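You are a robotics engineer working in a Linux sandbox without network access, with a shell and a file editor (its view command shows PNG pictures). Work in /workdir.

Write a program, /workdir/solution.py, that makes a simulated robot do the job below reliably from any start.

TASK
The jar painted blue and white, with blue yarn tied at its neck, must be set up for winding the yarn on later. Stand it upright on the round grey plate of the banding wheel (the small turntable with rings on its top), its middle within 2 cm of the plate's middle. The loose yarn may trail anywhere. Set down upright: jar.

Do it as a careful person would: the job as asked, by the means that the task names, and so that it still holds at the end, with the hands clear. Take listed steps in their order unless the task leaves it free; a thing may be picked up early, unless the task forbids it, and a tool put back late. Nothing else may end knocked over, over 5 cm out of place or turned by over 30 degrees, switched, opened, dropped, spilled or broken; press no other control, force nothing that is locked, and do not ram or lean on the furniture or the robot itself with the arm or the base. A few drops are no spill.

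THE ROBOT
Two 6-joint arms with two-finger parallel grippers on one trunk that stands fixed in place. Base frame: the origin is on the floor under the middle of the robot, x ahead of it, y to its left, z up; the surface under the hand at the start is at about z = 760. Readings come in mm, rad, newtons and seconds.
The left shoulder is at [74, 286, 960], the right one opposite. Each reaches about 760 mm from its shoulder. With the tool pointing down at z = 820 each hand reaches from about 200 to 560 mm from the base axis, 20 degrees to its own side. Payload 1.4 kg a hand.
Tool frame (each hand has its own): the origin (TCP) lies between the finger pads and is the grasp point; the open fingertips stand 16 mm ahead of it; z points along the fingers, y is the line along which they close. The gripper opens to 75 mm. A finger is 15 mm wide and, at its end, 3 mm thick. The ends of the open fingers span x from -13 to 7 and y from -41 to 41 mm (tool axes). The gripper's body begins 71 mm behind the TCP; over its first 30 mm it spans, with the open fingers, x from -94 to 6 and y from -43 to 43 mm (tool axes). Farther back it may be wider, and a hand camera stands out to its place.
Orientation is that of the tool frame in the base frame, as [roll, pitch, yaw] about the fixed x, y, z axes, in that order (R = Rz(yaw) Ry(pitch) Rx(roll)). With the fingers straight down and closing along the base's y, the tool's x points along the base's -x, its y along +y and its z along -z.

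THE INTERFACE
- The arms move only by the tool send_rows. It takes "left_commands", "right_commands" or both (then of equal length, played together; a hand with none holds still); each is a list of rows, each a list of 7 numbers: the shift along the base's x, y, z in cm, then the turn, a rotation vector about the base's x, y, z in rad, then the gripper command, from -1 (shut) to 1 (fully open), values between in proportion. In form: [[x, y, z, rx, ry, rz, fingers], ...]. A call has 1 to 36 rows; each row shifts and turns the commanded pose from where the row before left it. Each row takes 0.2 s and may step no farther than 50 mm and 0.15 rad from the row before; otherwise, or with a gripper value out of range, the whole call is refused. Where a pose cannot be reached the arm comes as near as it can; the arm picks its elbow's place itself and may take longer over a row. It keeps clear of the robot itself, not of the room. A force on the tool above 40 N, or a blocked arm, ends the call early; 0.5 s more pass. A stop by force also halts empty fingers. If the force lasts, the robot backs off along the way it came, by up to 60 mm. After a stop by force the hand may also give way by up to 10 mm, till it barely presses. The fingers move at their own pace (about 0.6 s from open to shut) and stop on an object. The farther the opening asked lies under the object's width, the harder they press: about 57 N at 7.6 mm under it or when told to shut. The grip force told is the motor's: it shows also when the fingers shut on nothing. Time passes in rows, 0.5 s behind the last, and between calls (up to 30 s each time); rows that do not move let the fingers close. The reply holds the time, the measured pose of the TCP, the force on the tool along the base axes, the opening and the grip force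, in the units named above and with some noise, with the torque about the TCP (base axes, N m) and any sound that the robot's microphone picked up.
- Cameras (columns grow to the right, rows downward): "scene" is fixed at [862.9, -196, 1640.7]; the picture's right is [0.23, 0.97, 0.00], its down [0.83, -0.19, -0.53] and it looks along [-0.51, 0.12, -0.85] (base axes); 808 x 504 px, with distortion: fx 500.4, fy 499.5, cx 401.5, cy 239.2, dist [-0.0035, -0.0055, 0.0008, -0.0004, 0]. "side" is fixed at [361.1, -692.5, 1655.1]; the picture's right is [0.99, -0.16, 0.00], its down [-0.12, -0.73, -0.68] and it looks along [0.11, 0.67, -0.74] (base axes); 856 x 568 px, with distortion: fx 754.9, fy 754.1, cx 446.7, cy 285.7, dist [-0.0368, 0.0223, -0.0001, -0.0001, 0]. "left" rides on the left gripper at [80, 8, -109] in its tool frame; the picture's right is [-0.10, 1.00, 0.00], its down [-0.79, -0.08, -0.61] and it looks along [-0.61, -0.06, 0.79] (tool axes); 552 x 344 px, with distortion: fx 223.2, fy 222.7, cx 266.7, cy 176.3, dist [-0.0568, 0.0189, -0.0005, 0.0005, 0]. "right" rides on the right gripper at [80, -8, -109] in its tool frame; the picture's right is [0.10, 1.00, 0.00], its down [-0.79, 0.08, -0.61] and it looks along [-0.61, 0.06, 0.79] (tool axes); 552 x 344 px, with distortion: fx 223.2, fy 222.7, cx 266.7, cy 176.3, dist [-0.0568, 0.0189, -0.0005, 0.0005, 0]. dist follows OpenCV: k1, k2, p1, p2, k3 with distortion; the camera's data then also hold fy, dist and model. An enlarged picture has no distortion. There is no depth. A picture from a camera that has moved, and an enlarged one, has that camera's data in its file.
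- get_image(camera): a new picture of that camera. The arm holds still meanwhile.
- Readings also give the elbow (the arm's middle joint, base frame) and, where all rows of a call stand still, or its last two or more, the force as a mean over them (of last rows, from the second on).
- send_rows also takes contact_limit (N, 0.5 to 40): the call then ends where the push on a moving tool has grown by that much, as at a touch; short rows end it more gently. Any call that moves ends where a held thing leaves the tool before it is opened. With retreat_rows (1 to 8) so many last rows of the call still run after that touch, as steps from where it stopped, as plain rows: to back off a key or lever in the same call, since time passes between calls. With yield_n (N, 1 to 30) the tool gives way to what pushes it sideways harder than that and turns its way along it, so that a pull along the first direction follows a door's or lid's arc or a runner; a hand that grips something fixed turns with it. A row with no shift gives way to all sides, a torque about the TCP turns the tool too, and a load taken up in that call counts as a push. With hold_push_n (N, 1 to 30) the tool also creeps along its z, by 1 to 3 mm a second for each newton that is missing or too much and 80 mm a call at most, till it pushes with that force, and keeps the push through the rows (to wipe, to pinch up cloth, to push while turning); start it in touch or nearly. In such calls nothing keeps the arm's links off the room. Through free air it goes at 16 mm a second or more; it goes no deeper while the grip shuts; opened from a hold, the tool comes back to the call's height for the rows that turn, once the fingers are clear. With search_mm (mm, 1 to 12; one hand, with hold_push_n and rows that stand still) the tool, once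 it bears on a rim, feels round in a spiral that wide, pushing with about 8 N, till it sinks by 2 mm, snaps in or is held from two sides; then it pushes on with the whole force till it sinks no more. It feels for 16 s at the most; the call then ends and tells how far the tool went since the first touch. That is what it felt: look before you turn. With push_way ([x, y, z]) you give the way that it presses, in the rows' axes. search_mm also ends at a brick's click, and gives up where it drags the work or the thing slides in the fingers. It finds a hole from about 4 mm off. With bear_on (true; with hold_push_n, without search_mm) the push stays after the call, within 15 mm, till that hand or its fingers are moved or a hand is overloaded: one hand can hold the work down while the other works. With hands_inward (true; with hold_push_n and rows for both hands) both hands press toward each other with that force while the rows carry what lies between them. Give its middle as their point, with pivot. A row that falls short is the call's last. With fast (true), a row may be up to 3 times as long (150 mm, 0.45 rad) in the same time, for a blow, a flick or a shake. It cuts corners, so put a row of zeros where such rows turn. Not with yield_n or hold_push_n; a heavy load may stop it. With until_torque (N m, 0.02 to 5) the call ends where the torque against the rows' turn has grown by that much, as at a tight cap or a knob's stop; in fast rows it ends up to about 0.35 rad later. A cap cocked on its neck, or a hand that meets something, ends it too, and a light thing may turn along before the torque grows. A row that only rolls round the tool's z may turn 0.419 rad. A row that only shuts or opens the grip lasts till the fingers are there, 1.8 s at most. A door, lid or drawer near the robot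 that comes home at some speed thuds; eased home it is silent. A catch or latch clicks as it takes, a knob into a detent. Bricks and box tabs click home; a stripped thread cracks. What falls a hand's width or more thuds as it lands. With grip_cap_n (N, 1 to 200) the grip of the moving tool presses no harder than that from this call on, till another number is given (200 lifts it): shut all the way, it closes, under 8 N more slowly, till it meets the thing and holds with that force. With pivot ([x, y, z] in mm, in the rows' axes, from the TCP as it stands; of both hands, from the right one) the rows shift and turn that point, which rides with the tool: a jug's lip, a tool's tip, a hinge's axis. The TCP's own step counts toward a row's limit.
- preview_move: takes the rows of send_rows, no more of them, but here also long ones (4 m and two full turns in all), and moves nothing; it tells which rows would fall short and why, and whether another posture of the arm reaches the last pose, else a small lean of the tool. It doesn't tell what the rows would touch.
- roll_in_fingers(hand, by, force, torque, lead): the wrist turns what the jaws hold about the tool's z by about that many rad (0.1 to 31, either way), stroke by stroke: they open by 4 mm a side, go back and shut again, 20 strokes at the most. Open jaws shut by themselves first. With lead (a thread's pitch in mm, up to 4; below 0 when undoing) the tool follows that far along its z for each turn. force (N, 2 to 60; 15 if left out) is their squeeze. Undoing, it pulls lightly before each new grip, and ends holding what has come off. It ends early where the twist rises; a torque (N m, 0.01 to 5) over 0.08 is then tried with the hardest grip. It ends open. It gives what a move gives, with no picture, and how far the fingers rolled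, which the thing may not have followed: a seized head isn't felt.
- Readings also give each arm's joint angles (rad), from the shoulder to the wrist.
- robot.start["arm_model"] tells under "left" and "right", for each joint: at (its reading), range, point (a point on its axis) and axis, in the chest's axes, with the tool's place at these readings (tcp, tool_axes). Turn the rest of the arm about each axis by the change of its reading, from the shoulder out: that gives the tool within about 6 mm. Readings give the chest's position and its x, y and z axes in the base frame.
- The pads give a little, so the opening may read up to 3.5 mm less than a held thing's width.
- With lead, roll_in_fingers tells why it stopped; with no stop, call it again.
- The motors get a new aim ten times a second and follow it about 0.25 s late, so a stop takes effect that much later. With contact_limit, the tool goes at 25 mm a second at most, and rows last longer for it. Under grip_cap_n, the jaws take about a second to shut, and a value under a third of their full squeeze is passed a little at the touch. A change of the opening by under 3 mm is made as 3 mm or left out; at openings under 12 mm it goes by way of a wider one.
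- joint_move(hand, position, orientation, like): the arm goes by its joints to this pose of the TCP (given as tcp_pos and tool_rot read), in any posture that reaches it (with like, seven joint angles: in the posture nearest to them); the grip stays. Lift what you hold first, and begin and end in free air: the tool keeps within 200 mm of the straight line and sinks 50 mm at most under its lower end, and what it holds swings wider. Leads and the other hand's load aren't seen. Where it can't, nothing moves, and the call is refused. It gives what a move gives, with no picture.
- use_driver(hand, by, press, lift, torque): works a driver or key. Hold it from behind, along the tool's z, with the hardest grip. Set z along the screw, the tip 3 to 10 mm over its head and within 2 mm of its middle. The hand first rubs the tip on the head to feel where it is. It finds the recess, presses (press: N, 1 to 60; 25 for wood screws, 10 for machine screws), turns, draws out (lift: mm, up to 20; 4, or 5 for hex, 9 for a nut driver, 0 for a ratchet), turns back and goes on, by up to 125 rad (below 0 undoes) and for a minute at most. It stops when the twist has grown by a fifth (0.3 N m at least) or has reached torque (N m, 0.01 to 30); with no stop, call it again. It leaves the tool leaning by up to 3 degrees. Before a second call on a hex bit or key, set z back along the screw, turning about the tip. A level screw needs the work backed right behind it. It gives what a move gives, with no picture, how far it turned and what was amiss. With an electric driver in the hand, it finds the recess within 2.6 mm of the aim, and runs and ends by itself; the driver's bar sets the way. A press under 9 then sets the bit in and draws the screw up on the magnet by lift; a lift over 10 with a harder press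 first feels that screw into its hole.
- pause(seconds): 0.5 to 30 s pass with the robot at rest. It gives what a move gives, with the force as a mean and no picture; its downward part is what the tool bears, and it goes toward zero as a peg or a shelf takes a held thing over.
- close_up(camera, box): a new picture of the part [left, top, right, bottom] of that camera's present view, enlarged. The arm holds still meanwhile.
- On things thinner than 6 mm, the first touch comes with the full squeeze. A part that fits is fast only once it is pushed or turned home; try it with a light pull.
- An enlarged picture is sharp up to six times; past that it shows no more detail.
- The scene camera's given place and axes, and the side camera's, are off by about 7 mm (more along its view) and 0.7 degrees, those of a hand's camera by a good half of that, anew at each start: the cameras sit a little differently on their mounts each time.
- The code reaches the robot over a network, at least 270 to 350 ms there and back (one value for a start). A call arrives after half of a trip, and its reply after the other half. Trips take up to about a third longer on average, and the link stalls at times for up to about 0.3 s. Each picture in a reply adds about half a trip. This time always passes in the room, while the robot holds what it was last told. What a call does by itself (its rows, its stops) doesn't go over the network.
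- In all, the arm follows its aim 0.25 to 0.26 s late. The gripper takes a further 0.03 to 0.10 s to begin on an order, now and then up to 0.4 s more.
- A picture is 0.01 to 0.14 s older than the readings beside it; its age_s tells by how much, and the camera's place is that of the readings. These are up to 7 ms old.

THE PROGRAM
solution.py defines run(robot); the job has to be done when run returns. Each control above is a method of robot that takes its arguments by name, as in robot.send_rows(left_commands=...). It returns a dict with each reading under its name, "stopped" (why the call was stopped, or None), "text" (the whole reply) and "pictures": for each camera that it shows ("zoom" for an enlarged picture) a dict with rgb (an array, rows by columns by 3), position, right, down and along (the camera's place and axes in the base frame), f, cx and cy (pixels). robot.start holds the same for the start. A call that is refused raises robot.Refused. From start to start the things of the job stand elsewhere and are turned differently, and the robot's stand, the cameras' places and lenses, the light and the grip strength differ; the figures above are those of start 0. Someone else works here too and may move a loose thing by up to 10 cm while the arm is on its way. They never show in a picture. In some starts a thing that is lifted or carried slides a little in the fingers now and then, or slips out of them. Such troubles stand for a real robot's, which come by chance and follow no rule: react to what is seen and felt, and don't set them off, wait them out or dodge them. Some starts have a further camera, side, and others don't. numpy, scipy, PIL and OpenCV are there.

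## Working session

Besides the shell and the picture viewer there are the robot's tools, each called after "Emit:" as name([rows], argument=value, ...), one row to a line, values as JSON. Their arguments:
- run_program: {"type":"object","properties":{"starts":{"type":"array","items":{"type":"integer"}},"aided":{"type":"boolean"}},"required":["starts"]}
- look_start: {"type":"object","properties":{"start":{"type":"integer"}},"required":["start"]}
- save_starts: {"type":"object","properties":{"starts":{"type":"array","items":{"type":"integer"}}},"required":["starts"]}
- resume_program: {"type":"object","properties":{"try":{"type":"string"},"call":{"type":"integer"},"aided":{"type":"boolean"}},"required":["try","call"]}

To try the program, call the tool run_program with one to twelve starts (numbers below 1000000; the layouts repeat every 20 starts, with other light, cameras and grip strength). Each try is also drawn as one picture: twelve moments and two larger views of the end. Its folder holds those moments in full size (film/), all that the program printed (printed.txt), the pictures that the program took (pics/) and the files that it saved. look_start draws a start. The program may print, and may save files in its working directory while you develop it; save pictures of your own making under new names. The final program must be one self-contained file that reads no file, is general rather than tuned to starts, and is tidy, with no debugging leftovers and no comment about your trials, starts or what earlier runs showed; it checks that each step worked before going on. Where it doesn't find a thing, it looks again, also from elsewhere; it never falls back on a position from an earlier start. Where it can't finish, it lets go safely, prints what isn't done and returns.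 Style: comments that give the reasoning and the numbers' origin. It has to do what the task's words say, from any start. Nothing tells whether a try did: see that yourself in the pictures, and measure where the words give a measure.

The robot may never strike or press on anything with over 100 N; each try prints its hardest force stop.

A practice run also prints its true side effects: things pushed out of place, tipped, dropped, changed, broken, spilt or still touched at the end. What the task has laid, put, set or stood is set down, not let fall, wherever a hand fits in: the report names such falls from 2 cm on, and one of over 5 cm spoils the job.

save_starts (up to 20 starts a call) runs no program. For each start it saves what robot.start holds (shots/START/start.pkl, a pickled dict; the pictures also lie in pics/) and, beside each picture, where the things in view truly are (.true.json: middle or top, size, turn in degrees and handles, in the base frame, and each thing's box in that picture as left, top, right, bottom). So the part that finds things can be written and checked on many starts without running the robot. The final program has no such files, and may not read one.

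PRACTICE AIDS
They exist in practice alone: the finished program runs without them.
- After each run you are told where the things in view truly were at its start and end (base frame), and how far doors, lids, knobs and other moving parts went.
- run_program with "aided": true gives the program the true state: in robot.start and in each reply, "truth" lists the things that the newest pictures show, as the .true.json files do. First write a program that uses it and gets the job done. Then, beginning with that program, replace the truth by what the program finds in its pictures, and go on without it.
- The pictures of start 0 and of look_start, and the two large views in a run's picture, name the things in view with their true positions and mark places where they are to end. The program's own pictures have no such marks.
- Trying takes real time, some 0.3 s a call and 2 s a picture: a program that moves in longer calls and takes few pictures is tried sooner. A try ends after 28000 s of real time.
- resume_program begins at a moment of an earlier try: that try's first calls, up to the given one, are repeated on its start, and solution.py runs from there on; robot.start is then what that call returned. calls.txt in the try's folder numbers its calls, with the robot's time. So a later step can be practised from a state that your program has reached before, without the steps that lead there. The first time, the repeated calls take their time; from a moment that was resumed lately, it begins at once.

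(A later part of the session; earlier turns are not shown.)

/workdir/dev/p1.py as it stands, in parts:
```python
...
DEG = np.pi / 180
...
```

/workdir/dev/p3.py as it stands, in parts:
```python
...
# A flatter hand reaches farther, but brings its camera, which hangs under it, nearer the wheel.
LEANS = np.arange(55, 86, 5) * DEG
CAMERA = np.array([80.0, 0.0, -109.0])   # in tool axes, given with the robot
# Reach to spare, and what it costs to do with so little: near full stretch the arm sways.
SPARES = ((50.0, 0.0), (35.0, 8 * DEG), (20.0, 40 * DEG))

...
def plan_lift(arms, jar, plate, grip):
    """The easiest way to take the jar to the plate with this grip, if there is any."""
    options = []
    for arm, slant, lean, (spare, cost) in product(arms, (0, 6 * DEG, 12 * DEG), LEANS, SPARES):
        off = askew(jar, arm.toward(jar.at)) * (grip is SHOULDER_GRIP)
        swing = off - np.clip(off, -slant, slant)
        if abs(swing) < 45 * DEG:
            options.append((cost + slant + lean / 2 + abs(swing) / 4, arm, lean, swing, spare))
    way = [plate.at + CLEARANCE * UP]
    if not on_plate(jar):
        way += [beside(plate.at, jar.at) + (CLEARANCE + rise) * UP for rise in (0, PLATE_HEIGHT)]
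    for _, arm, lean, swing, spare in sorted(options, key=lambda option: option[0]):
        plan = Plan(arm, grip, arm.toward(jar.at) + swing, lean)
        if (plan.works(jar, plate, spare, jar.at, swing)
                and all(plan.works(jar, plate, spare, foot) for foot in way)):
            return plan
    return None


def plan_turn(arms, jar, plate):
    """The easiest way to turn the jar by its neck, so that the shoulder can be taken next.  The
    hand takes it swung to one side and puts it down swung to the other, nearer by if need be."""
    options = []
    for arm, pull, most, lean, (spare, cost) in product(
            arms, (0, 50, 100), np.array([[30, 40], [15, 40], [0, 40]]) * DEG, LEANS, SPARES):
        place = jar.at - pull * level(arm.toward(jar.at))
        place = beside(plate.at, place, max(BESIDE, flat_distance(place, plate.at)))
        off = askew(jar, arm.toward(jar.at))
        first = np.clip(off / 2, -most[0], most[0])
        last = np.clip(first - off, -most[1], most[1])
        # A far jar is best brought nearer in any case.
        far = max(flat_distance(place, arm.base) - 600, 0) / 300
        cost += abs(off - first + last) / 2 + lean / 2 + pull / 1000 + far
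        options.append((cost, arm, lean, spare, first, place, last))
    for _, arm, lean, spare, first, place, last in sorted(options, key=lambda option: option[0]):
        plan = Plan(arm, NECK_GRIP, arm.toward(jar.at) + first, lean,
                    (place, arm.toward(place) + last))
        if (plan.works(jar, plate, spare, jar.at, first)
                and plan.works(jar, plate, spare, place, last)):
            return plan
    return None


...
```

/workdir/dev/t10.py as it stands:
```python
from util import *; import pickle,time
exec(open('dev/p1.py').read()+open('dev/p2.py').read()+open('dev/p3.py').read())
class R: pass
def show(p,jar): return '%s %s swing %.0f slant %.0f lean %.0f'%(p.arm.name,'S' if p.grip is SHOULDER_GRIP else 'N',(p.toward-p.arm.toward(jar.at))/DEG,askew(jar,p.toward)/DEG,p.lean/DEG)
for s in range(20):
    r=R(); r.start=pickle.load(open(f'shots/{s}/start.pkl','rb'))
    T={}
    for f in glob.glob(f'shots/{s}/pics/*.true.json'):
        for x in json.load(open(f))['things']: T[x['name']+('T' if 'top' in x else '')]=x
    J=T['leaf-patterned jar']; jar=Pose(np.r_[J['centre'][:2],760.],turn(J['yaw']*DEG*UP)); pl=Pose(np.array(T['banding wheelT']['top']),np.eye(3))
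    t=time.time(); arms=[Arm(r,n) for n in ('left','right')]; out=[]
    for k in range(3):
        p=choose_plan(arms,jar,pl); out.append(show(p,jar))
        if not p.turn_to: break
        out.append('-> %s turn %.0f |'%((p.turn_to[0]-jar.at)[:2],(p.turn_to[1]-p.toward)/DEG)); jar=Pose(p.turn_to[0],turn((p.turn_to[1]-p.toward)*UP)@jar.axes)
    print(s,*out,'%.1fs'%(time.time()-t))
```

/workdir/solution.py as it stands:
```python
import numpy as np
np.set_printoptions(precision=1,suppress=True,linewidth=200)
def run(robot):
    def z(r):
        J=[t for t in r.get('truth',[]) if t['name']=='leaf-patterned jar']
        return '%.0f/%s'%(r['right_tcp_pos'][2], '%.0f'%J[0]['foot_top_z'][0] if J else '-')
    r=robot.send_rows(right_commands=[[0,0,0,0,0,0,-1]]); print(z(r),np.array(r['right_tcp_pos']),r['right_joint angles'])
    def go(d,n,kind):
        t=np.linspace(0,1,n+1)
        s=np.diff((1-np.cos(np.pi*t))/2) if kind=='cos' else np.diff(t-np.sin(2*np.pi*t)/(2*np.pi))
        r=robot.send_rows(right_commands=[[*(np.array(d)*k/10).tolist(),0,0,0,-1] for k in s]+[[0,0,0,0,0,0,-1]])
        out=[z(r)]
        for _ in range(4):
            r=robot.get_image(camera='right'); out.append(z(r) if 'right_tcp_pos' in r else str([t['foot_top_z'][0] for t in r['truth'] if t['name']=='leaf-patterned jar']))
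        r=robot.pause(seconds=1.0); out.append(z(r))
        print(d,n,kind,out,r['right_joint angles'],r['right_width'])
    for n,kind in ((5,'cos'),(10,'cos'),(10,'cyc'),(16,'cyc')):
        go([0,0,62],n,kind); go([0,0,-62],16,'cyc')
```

```bash
cd /workdir; python - <<'E'
s=open('dev/p3.py').read()
s=s.replace('''LEANS = np.arange(55, 86, 5) * DEG
''','''# Each lean comes with what it costs in the choice of a plan.
LEANS = [(lean * DEG, (lean - 55) ** 2 / 40 * DEG) for lean in range(55, 86, 5)]
''')
s=s.replace("SPARES = ((50.0, 0.0), (35.0, 8 * DEG), (20.0, 40 * DEG))","SPARES = ((50.0, 0.0), (35.0, 8 * DEG), (20.0, 30 * DEG))")
s=s.replace('''    for arm, slant, lean, (spare, cost) in product(arms, (0, 6 * DEG, 12 * DEG), LEANS, SPARES):''','''    for arm, slant, (lean, flat), (spare, tight) in product(
            arms, (0, 6 * DEG, 12 * DEG), LEANS, SPARES):''')
s=s.replace("(cost + slant + lean / 2 + abs(swing) / 4,","(flat + tight + slant + abs(swing) / 4,")
s=s.replace("for arm, pull, most, lean, (spare, cost) in product(","for arm, pull, most, (lean, flat), (spare, tight) in product(")
s=s.replace("cost += abs(off - first + last) / 2 + lean / 2 + pull / 1000 + far","cost = flat + tight + abs(off - first + last) / 2 + pull / 1000 + far")
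open('dev/p3.py','w').write(s)
E
python dev/t10.py; cat dev/p1.py dev/p2.py dev/p3.py dev/dbg.py > solution.py
```

```text
0 right N swing -30 slant -46 lean 70 -> [-49.6  -6.1] turn 70 | right S swing -6 slant 0 lean 55 0.8s
1 right N swing 0 slant 38 lean 80 -> [-95.8 -28.8] turn -38 | right S swing 0 slant 0 lean 70 1.8s
2 left S swing 10 slant 6 lean 75 0.6s
3 left N swing -30 slant -36 lean 65 -> [-48.8  10.7] turn 66 | left S swing 0 slant 0 lean 55 0.1s
4 right N swing 0 slant 70 lean 70 -> [-93.5 -35.5] turn -40 | right S swing 30 slant 0 lean 55 0.8s
5 right S swing 44 slant 6 lean 55 0.0s
6 right S swing -5 slant -6 lean 70 0.1s
7 right N swing 15 slant 32 lean 75 -> [-96.7 -25.4] turn -47 | right S swing -0 slant 0 lean 55 1.1s
8 right S swing -5 slant 0 lean 55 0.0s
9 right S swing 8 slant 0 lean 55 0.0s
10 right N swing 30 slant 45 lean 75 -> [-95.9 -28.4] turn -70 | right S swing 5 slant 0 lean 55 0.4s
11 right S swing 20 slant 0 lean 60 0.1s
12 right S swing 6 slant 0 lean 55 0.0s
13 right S swing 31 slant 0 lean 55 0.0s
14 left S swing 18 slant 0 lean 55 0.0s
15 left S swing 7 slant 0 lean 55 0.0s
16 left S swing -39 slant -12 lean 55 0.1s
17 right S swing -43 slant -6 lean 55 0.1s
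18 right S swing -21 slant 0 lean 60 0.1s
19 right S swing -26 slant 0 lean 55 0.1s
```

Emit:
run_program(starts=[0,1,2,4,5,16,17,6], aided=true)

```text
start 0: the program ran to its end; ended at 223 s after 135 calls; force stops 0; side effects: none; picture: runs/020_start0/film.png
truly, at the start (base frame, mm): leaf-patterned jar middle [714.0, -220.0, 827.0], turned -69.0 degrees; banding wheel top [410.0, 14.0, 820.0], turned -135.0 degrees; glue gun switch middle [220.0, -685.0, 854.0], slid to 0.0 (shut 0.0, open 13.0); pearl flower middle [230.0, -484.0, 762.0], turned -101.0 degrees; pearl flower middle [217.0, -497.0, 762.0], turned -84.0 degrees; pearl flower middle [244.0, -498.0, 762.0], turned -16.0 degrees; pearl flower middle [231.0, -511.0, 762.0], turned 1.0 degrees; pearl flower middle [243.0, -472.0, 762.0], turned -118.0 degrees; pearl flower middle [204.0, -510.0, 762.0], turned -67.0 degrees; pearl flower middle [257.0, -486.0, 762.0], turned -33.0 degrees; pearl flower middle [219.0, -524.0, 762.0], turned 18.0 degrees; pearl flower middle [245.0, -525.0, 762.0], turned 86.0 degrees; backing card middle [244.0, -498.0, 760.0], turned -135.0 degrees; pearl flower middle [233.0, -538.0, 762.0], turned 103.0 degrees; banding wheel head middle [410.0, 14.0, 814.0], turned to -0.0 degrees (shut 0.0, open 360.0); pearl flower middle [255.0, -459.0, 762.0], turned -135.0 degrees
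truly, at the end (base frame, mm): leaf-patterned jar middle [412.0, 16.0, 888.0], turned 43.0 degrees; banding wheel top [410.0, 14.0, 820.0], turned -132.0 degrees; pearl flower middle [243.0, -472.0, 762.0], turned -118.0 degrees; pearl flower middle [255.0, -459.0, 762.0], turned -135.0 degrees; pearl flower middle [257.0, -486.0, 762.0], turned -33.0 degrees; pearl flower middle [230.0, -484.0, 762.0], turned -101.0 degrees; pearl flower middle [269.0, -473.0, 762.0], turned -50.0 degrees; pearl flower middle [244.0, -498.0, 762.0], turned -16.0 degrees; pearl flower middle [271.0, -500.0, 762.0], turned 52.0 degrees; pearl flower middle [217.0, -497.0, 762.0], turned -84.0 degrees; pearl flower middle [284.0, -487.0, 762.0], turned 35.0 degrees; backing card middle [244.0, -498.0, 760.0], turned -135.0 degrees; pearl flower middle [231.0, -511.0, 762.0], turned 1.0 degrees; pearl flower middle [258.0, -513.0, 762.0], turned 69.0 degrees; pearl flower middle [245.0, -525.0, 762.0], turned 86.0 degrees; pearl flower middle [204.0, -510.0, 762.0], turned -67.0 degrees
truly, parts that move: glue gun switch slides from 0 (shut) to 13 (open) mm: 0 at the start, 0 to 0 on the way, 0 at the end; banding wheel head turns from 0 (shut) to 360 (open) degrees: -0 at the start, -0 to 8.2 on the way, 2.8 at the end; yellow tea light button slides from 0 (shut) to 2 (open) mm: -0 at the start, -0 to -0 on the way, -0 at the end; hot-melt rod in the glue gun slides from 0 (shut) to 46 (open) mm: 0 at the start, 0 to 0 on the way, 0 at the end; glue gun trigger turns from 0 (shut) to 22 (open) degrees: -0 at the start, -0 to -0 on the way, -0 at the end; leaf punch lever turns from 0 (shut) to 14 (open) degrees: -0 at the start, -0 to -0 on the way, -0 at the end; white tea light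 button slides from 0 (shut) to 2 (open) mm: -0 at the start, -0 to -0 on the way, -0 at the end
done 3.0

start 1: the program ran to its end; ended at 400 s after 220 calls; force stops 0; side effects: none; picture: runs/020_start1/film.png
truly, at the start (base frame, mm): leaf-patterned jar middle [763.0, -89.0, 827.0], turned 55.0 degrees; banding wheel top [516.0, 191.0, 820.0], turned -135.0 degrees; glue gun switch middle [326.0, -508.0, 854.0], slid to 0.0 (shut 0.0, open 13.0); hot-melt rod in the glue gun middle [355.0, -558.0, 856.0], slid to 0.0 (shut 0.0, open 46.0); glue gun middle [323.0, -504.0, 808.0], turned 120.0 degrees; glue gun trigger middle [328.0, -511.0, 793.0], turned to -0.0 degrees (shut 0.0, open 22.0); wooden star middle [214.0, -379.0, 762.0], turned -110.0 degrees; pearl flower middle [339.0, -361.0, 762.0], turned 103.0 degrees; wooden heart middle [176.0, -410.0, 762.0], turned -85.0 degrees; wooden heart middle [247.0, -339.0, 762.0], turned -135.0 degrees; pearl flower middle [325.0, -347.0, 762.0], turned 18.0 degrees; pearl flower middle [310.0, -333.0, 762.0], turned -67.0 degrees; pearl flower middle [351.0, -349.0, 762.0], turned 86.0 degrees; glitter foam strip middle [390.0, -418.0, 761.0], turned -132.0 degrees; pearl flower middle [337.0, -334.0, 762.0], turned 1.0 degrees; pearl flower middle [323.0, -320.0, 762.0], turned -84.0 degrees
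truly, at the end (base frame, mm): leaf-patterned jar middle [516.0, 194.0, 888.0], turned 57.0 degrees; banding wheel top [516.0, 191.0, 820.0], turned -136.0 degrees; glue gun switch middle [326.0, -508.0, 854.0], slid to 0.0 (shut 0.0, open 13.0); hot-melt rod in the glue gun middle [355.0, -558.0, 856.0], slid to 0.0 (shut 0.0, open 46.0); glue gun middle [323.0, -504.0, 808.0], turned 120.0 degrees; glue gun trigger middle [328.0, -511.0, 793.0], turned to -0.0 degrees (shut 0.0, open 22.0); wooden heart middle [176.0, -410.0, 762.0], turned -85.0 degrees; wooden star middle [214.0, -379.0, 762.0], turned -110.0 degrees; wooden star middle [145.0, -450.0, 762.0], turned -60.0 degrees; wooden heart middle [247.0, -339.0, 762.0], turned -135.0 degrees; pearl flower middle [339.0, -361.0, 762.0], turned 103.0 degrees; pearl flower middle [325.0, -347.0, 762.0], turned 18.0 degrees; pearl flower middle [310.0, -333.0, 762.0], turned -67.0 degrees; glitter foam strip middle [390.0, -418.0, 761.0], turned -132.0 degrees; pearl flower middle [351.0, -349.0, 762.0], turned 86.0 degrees; pearl flower middle [337.0, -334.0, 762.0], turned 1.0 degrees
truly, parts that move: glue gun switch slides from 0 (shut) to 13 (open) mm: 0 at the start, 0 to 0 on the way, 0 at the end; hot-melt rod in the glue gun slides from 0 (shut) to 46 (open) mm: 0 at the start, 0 to 0 on the way, 0 at the end; glue gun trigger turns from 0 (shut) to 22 (open) degrees: -0 at the start, -0 to -0 on the way, -0 at the end; yellow tea light button slides from 0 (shut) to 2 (open) mm: -0 at the start, -0 to -0 on the way, -0 at the end; white tea light button slides from 0 (shut) to 2 (open) mm: -0 at the start, -0 to -0 on the way, -0 at the end; pink tea light button slides from 0 (shut) to 2 (open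) mm: -0 at the start, -0 to -0 on the way, -0 at the end; banding wheel head turns from 0 (shut) to 360 (open) degrees: -0 at the start, -2 to -0 on the way, -1.3 at the end
SETBACK n row 15 (right hand): the held thing left the tool; the commanded pose is now the measured one 65.8 63
SETBACK in row 8 (right hand): the held thing left the tool; the commanded pose is now the measured one 155.8 48
SETBACK in row 5 (right hand): the held thing left the tool; the commanded pose is now the measured one 246.2 64
done 4.4

start 2: the program ran to its end; ended at 132 s after 82 calls; force stops 0; side effects: none; picture: runs/020_start2/film.png
truly, at the start (base frame, mm): leaf-patterned jar middle [764.0, 189.0, 827.0], turned 7.0 degrees; banding wheel top [587.0, -120.0, 820.0], turned -45.0 degrees; square glass jar middle [332.0, 467.0, 822.0], turned -45.0 degrees; paint brush middle [287.0, 564.0, 765.0], turned 43.0 degrees; paint brush middle [263.0, 597.0, 765.0], turned 45.0 degrees; paint brush middle [237.0, 631.0, 765.0], turned 47.0 degrees; rinsing glass middle [449.0, 583.0, 815.0], turned -45.0 degrees; banding wheel head middle [587.0, -120.0, 814.0], turned to -0.0 degrees (shut 0.0, open 360.0); wooden plaque middle [385.0, 725.0, 766.0], turned -41.0 degrees; banding wheel middle [587.0, -120.0, 781.0], turned -45.0 degrees; square glass jar middle [594.0, 559.0, 822.0], turned -45.0 degrees; old label middle [620.0, 533.0, 809.0], turned 45.0 degrees; brush pot middle [447.0, 800.0, 807.0], turned -45.0 degrees
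truly, at the end (base frame, mm): leaf-patterned jar middle [583.0, -126.0, 888.0], turned -39.0 degrees; banding wheel top [587.0, -120.0, 820.0], turned -45.0 degrees; square glass jar middle [332.0, 467.0, 822.0], turned -45.0 degrees; paint brush middle [287.0, 564.0, 765.0], turned 43.0 degrees; paint brush middle [263.0, 597.0, 765.0], turned 45.0 degrees; paint brush middle [237.0, 631.0, 765.0], turned 47.0 degrees; rinsing glass middle [449.0, 583.0, 815.0], turned -45.0 degrees; wooden plaque middle [385.0, 725.0, 766.0], turned -41.0 degrees; square glass jar middle [594.0, 559.0, 822.0], turned -45.0 degrees; old label middle [620.0, 533.0, 809.0], turned 45.0 degrees; brush pot middle [447.0, 800.0, 807.0], turned -45.0 degrees
truly, parts that move: banding wheel head turns from 0 (shut) to 360 (open) degrees: -0 at the start, -0.3 to 0.7 on the way, -0.3 at the end; white tea light button slides from 0 (shut) to 2 (open) mm: -0 at the start, -0 to -0 on the way, -0 at the end; pink tea light button slides from 0 (shut) to 2 (open) mm: -0 at the start, -0 to -0 on the way, -0 at the end; yellow tea light button slides from 0 (shut) to 2 (open) mm: -0 at the start, -0 to -0 on the way, -0 at the end
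done 3.2

start 4: the program ran to its end; ended at 261 s after 154 calls; force stops 0; side effects: none; picture: runs/020_start4/film.png
truly, at the start (base frame, mm): leaf-patterned jar middle [709.0, -54.0, 827.0], turned -89.0 degrees; banding wheel top [445.0, 50.0, 820.0], turned -135.0 degrees; banding wheel head middle [445.0, 50.0, 814.0], turned to -0.0 degrees (shut 0.0, open 360.0); banding wheel middle [445.0, 50.0, 781.0], turned -135.0 degrees; length of yarn middle [554.0, -130.0, 768.0]; pearl flower middle [291.0, -424.0, 762.0], turned -135.0 degrees; pearl flower middle [278.0, -436.0, 762.0], turned -118.0 degrees; pearl flower middle [305.0, -438.0, 762.0], turned -50.0 degrees; pearl flower middle [265.0, -449.0, 762.0], turned -101.0 degrees; pearl flower middle [292.0, -450.0, 762.0], turned -33.0 degrees; pearl flower middle [319.0, -452.0, 762.0], turned 35.0 degrees; pearl flower middle [253.0, -462.0, 762.0], turned -84.0 degrees; pearl flower middle [279.0, -463.0, 762.0], turned -16.0 degrees; backing card middle [279.0, -463.0, 760.0], turned -135.0 degrees; pearl flower middle [306.0, -465.0, 762.0], turned 52.0 degrees; pearl flower middle [240.0, -474.0, 762.0], turned -67.0 degrees
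truly, at the end (base frame, mm): leaf-patterned jar middle [448.0, 47.0, 887.0], turned -141.0 degrees; banding wheel top [445.0, 50.0, 820.0], turned -137.0 degrees; glue gun switch middle [255.0, -650.0, 854.0], slid to 0.0 (shut 0.0, open 13.0); pearl flower middle [253.0, -462.0, 762.0], turned -84.0 degrees; pearl flower middle [240.0, -474.0, 762.0], turned -67.0 degrees; pearl flower middle [267.0, -476.0, 762.0], turned 1.0 degrees; pearl flower middle [254.0, -489.0, 762.0], turned 18.0 degrees; pearl flower middle [265.0, -449.0, 762.0], turned -101.0 degrees; pearl flower middle [281.0, -490.0, 762.0], turned 86.0 degrees; pearl flower middle [278.0, -436.0, 762.0], turned -118.0 degrees; backing card middle [279.0, -463.0, 760.0], turned -135.0 degrees; pearl flower middle [291.0, -424.0, 762.0], turned -135.0 degrees; wooden heart middle [176.0, -480.0, 762.0], turned -135.0 degrees; glue gun middle [253.0, -645.0, 808.0], turned 120.0 degrees; wooden star middle [144.0, -521.0, 762.0], turned -110.0 degrees; glitter foam strip middle [319.0, -559.0, 761.0], turned -132.0 degrees
truly, parts that move: banding wheel head turns from 0 (shut) to 360 (open) degrees: -0 at the start, -1.8 to 3.5 on the way, -1.8 at the end; white tea light button slides from 0 (shut) to 2 (open) mm: -0 at the start, -0 to -0 on the way, -0 at the end; glue gun switch slides from 0 (shut) to 13 (open) mm: 0 at the start, 0 to 0 on the way, 0 at the end; hot-melt rod in the glue gun slides from 0 (shut) to 46 (open) mm: 0 at the start, 0 to 0 on the way, 0 at the end; glue gun trigger turns from 0 (shut) to 22 (open) degrees: -0 at the start, -0 to -0 on the way, -0 at the end; yellow tea light button slides from 0 (shut) to 2 (open) mm: -0 at the start, -0 to -0 on the way, -0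 at the end; pink tea light button slides from 0 (shut) to 2 (open) mm: -0 at the start, -0 to -0 on the way, -0 at the end
SETBACK the jar is no longer where it was seen 34.5 None
done 6.9

start 5: the program ran to its end; ended at 131 s after 81 calls; force stops 0; side effects: none; picture: runs/020_start5/film.png
truly, at the start (base frame, mm): leaf-patterned jar middle [539.0, -59.0, 827.0], turned 77.0 degrees; banding wheel top [445.0, 50.0, 820.0], turned -135.0 degrees; banding wheel head middle [445.0, 50.0, 814.0], turned to -0.0 degrees (shut 0.0, open 360.0); banding wheel middle [445.0, 50.0, 781.0], turned -135.0 degrees; pearl flower middle [291.0, -424.0, 762.0], turned -135.0 degrees; pearl flower middle [278.0, -436.0, 762.0], turned -118.0 degrees; pearl flower middle [305.0, -438.0, 762.0], turned -50.0 degrees; pearl flower middle [292.0, -450.0, 762.0], turned -33.0 degrees; pearl flower middle [265.0, -449.0, 762.0], turned -101.0 degrees; pearl flower middle [319.0, -452.0, 762.0], turned 35.0 degrees; length of yarn middle [621.0, -199.0, 767.0]; pearl flower middle [279.0, -463.0, 762.0], turned -16.0 degrees; pearl flower middle [306.0, -465.0, 762.0], turned 52.0 degrees; pearl flower middle [253.0, -462.0, 762.0], turned -84.0 degrees; backing card middle [279.0, -463.0, 760.0], turned -135.0 degrees; pearl flower middle [294.0, -477.0, 762.0], turned 69.0 degrees
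truly, at the end (base frame, mm): leaf-patterned jar middle [448.0, 54.0, 888.0], turned 49.0 degrees; banding wheel top [445.0, 50.0, 820.0], turned -132.0 degrees; glue gun switch middle [255.0, -650.0, 854.0], slid to 0.0 (shut 0.0, open 13.0); pearl flower middle [240.0, -474.0, 762.0], turned -67.0 degrees; pearl flower middle [253.0, -462.0, 762.0], turned -84.0 degrees; pearl flower middle [254.0, -489.0, 762.0], turned 18.0 degrees; pearl flower middle [267.0, -476.0, 762.0], turned 1.0 degrees; pearl flower middle [265.0, -449.0, 762.0], turned -101.0 degrees; pearl flower middle [279.0, -463.0, 762.0], turned -16.0 degrees; pearl flower middle [268.0, -503.0, 762.0], turned 103.0 degrees; pearl flower middle [281.0, -490.0, 762.0], turned 86.0 degrees; backing card middle [279.0, -463.0, 760.0], turned -135.0 degrees; pearl flower middle [278.0, -436.0, 762.0], turned -118.0 degrees; pearl flower middle [294.0, -477.0, 762.0], turned 69.0 degrees; pearl flower middle [292.0, -450.0, 762.0], turned -33.0 degrees; pearl flower middle [306.0, -465.0, 762.0], turned 52.0 degrees
truly, parts that move: banding wheel head turns from 0 (shut) to 360 (open) degrees: -0 at the start, -0 to 7.2 on the way, 3.1 at the end; glue gun switch slides from 0 (shut) to 13 (open) mm: 0 at the start, 0 to 0 on the way, 0 at the end
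done 5.4

start 16: the program ran to its end; ended at 210 s after 123 calls; force stops 0; side effects: none; picture: runs/020_start16/film.png
truly, at the start (base frame, mm): leaf-patterned jar middle [583.0, -38.0, 829.0], turned -84.0 degrees; banding wheel top [445.0, 50.0, 820.0], turned -135.0 degrees; banding wheel head middle [445.0, 50.0, 814.0], turned to -0.0 degrees (shut 0.0, open 360.0); banding wheel middle [445.0, 50.0, 781.0], turned -135.0 degrees; length of yarn middle [530.0, -132.0, 768.0]; pearl flower middle [291.0, -424.0, 762.0], turned -135.0 degrees; pearl flower middle [278.0, -436.0, 762.0], turned -118.0 degrees; pearl flower middle [305.0, -438.0, 762.0], turned -50.0 degrees; pearl flower middle [265.0, -449.0, 762.0], turned -101.0 degrees; pearl flower middle [292.0, -450.0, 762.0], turned -33.0 degrees; pearl flower middle [319.0, -452.0, 762.0], turned 35.0 degrees; pearl flower middle [279.0, -463.0, 762.0], turned -16.0 degrees; pearl flower middle [253.0, -462.0, 762.0], turned -84.0 degrees; pearl flower middle [306.0, -465.0, 762.0], turned 52.0 degrees; backing card middle [279.0, -463.0, 760.0], turned -135.0 degrees; pearl flower middle [267.0, -476.0, 762.0], turned 1.0 degrees
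truly, at the end (base frame, mm): leaf-patterned jar middle [439.0, 39.0, 888.0], turned -33.0 degrees; glue gun switch middle [255.0, -650.0, 854.0], slid to 0.0 (shut 0.0, open 13.0); pearl flower middle [240.0, -474.0, 762.0], turned -67.0 degrees; pearl flower middle [253.0, -462.0, 762.0], turned -84.0 degrees; pearl flower middle [254.0, -489.0, 762.0], turned 18.0 degrees; pearl flower middle [267.0, -476.0, 762.0], turned 1.0 degrees; pearl flower middle [265.0, -449.0, 762.0], turned -101.0 degrees; pearl flower middle [279.0, -463.0, 762.0], turned -16.0 degrees; pearl flower middle [268.0, -503.0, 762.0], turned 103.0 degrees; pearl flower middle [281.0, -490.0, 762.0], turned 86.0 degrees; pearl flower middle [294.0, -477.0, 762.0], turned 69.0 degrees; backing card middle [279.0, -463.0, 760.0], turned -135.0 degrees; pearl flower middle [278.0, -436.0, 762.0], turned -118.0 degrees; pearl flower middle [292.0, -450.0, 762.0], turned -33.0 degrees; pearl flower middle [306.0, -465.0, 762.0], turned 52.0 degrees; pearl flower middle [291.0, -424.0, 762.0], turned -135.0 degrees
truly, parts that move: banding wheel head turns from 0 (shut) to 360 (open) degrees: -0 at the start, -1.1 to 3.2 on the way, -1.1 at the end; glue gun switch slides from 0 (shut) to 13 (open) mm: 0 at the start, 0 to 0 on the way, 0 at the end
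SETBACK the fingers did not get to their place on the jar 49.1 0
done 10.9

start 17: the program ran to its end; ended at 131 s after 83 calls; force stops 0; side effects: none; picture: runs/020_start17/film.png
truly, at the start (base frame, mm): leaf-patterned jar middle [622.0, -119.0, 827.0], turned 149.0 degrees; banding wheel top [410.0, 14.0, 820.0], turned -135.0 degrees; banding wheel head middle [410.0, 14.0, 814.0], turned to -0.0 degrees (shut 0.0, open 360.0); banding wheel middle [410.0, 14.0, 781.0], turned -135.0 degrees; pearl flower middle [255.0, -459.0, 762.0], turned -135.0 degrees; pearl flower middle [269.0, -473.0, 762.0], turned -50.0 degrees; pearl flower middle [243.0, -472.0, 762.0], turned -118.0 degrees; pearl flower middle [257.0, -486.0, 762.0], turned -33.0 degrees; pearl flower middle [284.0, -487.0, 762.0], turned 35.0 degrees; pearl flower middle [230.0, -484.0, 762.0], turned -101.0 degrees; pearl flower middle [271.0, -500.0, 762.0], turned 52.0 degrees; pearl flower middle [244.0, -498.0, 762.0], turned -16.0 degrees; backing card middle [244.0, -498.0, 760.0], turned -135.0 degrees; pearl flower middle [258.0, -513.0, 762.0], turned 69.0 degrees; pearl flower middle [231.0, -511.0, 762.0], turned 1.0 degrees; pearl flower middle [204.0, -510.0, 762.0], turned -67.0 degrees
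truly, at the end (base frame, mm): leaf-patterned jar middle [410.0, 19.0, 888.0], turned -150.0 degrees; banding wheel top [410.0, 14.0, 820.0], turned -138.0 degrees; pearl flower middle [243.0, -472.0, 762.0], turned -118.0 degrees; pearl flower middle [255.0, -459.0, 762.0], turned -135.0 degrees; pearl flower middle [257.0, -486.0, 762.0], turned -33.0 degrees; pearl flower middle [230.0, -484.0, 762.0], turned -101.0 degrees; pearl flower middle [269.0, -473.0, 762.0], turned -50.0 degrees; pearl flower middle [244.0, -498.0, 762.0], turned -16.0 degrees; pearl flower middle [271.0, -500.0, 762.0], turned 52.0 degrees; pearl flower middle [217.0, -497.0, 762.0], turned -84.0 degrees; pearl flower middle [284.0, -487.0, 762.0], turned 35.0 degrees; backing card middle [244.0, -498.0, 760.0], turned -135.0 degrees; pearl flower middle [231.0, -511.0, 762.0], turned 1.0 degrees; pearl flower middle [258.0, -513.0, 762.0], turned 69.0 degrees; pearl flower middle [245.0, -525.0, 762.0], turned 86.0 degrees; pearl flower middle [204.0, -510.0, 762.0], turned -67.0 degrees
truly, parts that move: banding wheel head turns from 0 (shut) to 360 (open) degrees: -0 at the start, -7.2 to -0 on the way, -3.5 at the end; white tea light button slides from 0 (shut) to 2 (open) mm: -0 at the start, -0 to -0 on the way, -0 at the end; yellow tea light button slides from 0 (shut) to 2 (open) mm: -0 at the start, -0 to -0 on the way, -0 at the end; pink tea light button slides from 0 (shut) to 2 (open) mm: -0 at the start, -0 to -0 on the way, -0 at the end; glue gun switch slides from 0 (shut) to 13 (open) mm: 0 at the start, 0 to 0 on the way, 0 at the end
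done 1.7

start 6: the program ran to its end; ended at 297 s after 173 calls; force stops 0; side effects: none; picture: runs/020_start6/film.png
truly, at the start (base frame, mm): leaf-patterned jar middle [672.0, 13.0, 827.0], turned 16.0 degrees; banding wheel top [481.0, 85.0, 820.0], turned -135.0 degrees; banding wheel head middle [481.0, 85.0, 814.0], turned to -0.0 degrees (shut 0.0, open 360.0); banding wheel middle [481.0, 85.0, 781.0], turned -135.0 degrees; pearl flower middle [326.0, -388.0, 762.0], turned -135.0 degrees; pearl flower middle [313.0, -401.0, 762.0], turned -118.0 degrees; length of yarn middle [572.0, -56.0, 768.0]; pearl flower middle [340.0, -402.0, 762.0], turned -50.0 degrees; pearl flower middle [301.0, -414.0, 762.0], turned -101.0 degrees; pearl flower middle [327.0, -415.0, 762.0], turned -33.0 degrees; pearl flower middle [288.0, -426.0, 762.0], turned -84.0 degrees; pearl flower middle [354.0, -416.0, 762.0], turned 35.0 degrees; pearl flower middle [315.0, -428.0, 762.0], turned -16.0 degrees; backing card middle [315.0, -428.0, 760.0], turned -135.0 degrees; pearl flower middle [275.0, -439.0, 762.0], turned -67.0 degrees; pearl flower middle [342.0, -429.0, 762.0], turned 52.0 degrees
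truly, at the end (base frame, mm): leaf-patterned jar middle [487.0, 83.0, 888.0], turned 44.0 degrees; banding wheel top [481.0, 85.0, 820.0], turned -135.0 degrees; glue gun switch middle [291.0, -614.0, 854.0], slid to 0.0 (shut 0.0, open 13.0); glue gun middle [288.0, -610.0, 808.0], turned 120.0 degrees; hot-melt rod in the glue gun middle [319.0, -664.0, 856.0], slid to 0.0 (shut 0.0, open 46.0); wooden heart middle [212.0, -445.0, 762.0], turned -135.0 degrees; pearl flower middle [275.0, -439.0, 762.0], turned -67.0 degrees; pearl flower middle [289.0, -453.0, 762.0], turned 18.0 degrees; wooden star middle [179.0, -485.0, 762.0], turned -110.0 degrees; pearl flower middle [288.0, -426.0, 762.0], turned -84.0 degrees; pearl flower middle [302.0, -441.0, 762.0], turned 1.0 degrees; pearl flower middle [301.0, -414.0, 762.0], turned -101.0 degrees; pearl flower middle [315.0, -428.0, 762.0], turned -16.0 degrees; glue gun trigger middle [292.0, -617.0, 793.0], turned to -0.0 degrees (shut 0.0, open 22.0); backing card middle [315.0, -428.0, 760.0], turned -135.0 degrees; pearl flower middle [313.0, -401.0, 762.0], turned -118.0 degrees
truly, parts that move: banding wheel head turns from 0 (shut) to 360 (open) degrees: -0 at the start, -0 to 3.1 on the way, 0.2 at the end; glue gun switch slides from 0 (shut) to 13 (open) mm: 0 at the start, 0 to 0 on the way, 0 at the end; hot-melt rod in the glue gun slides from 0 (shut) to 46 (open) mm: 0 at the start, 0 to 0 on the way, 0 at the end; glue gun trigger turns from 0 (shut) to 22 (open) degrees: -0 at the start, -0 to -0 on the way, -0 at the end
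SETBACK n row 10 (right hand): the held thing left the tool; the commanded pose is now the measured one 65.1 67
SETBACK n row 16 (right hand): the held thing left the tool; the commanded pose is now the measured one 148.9 52
done 5.0
```

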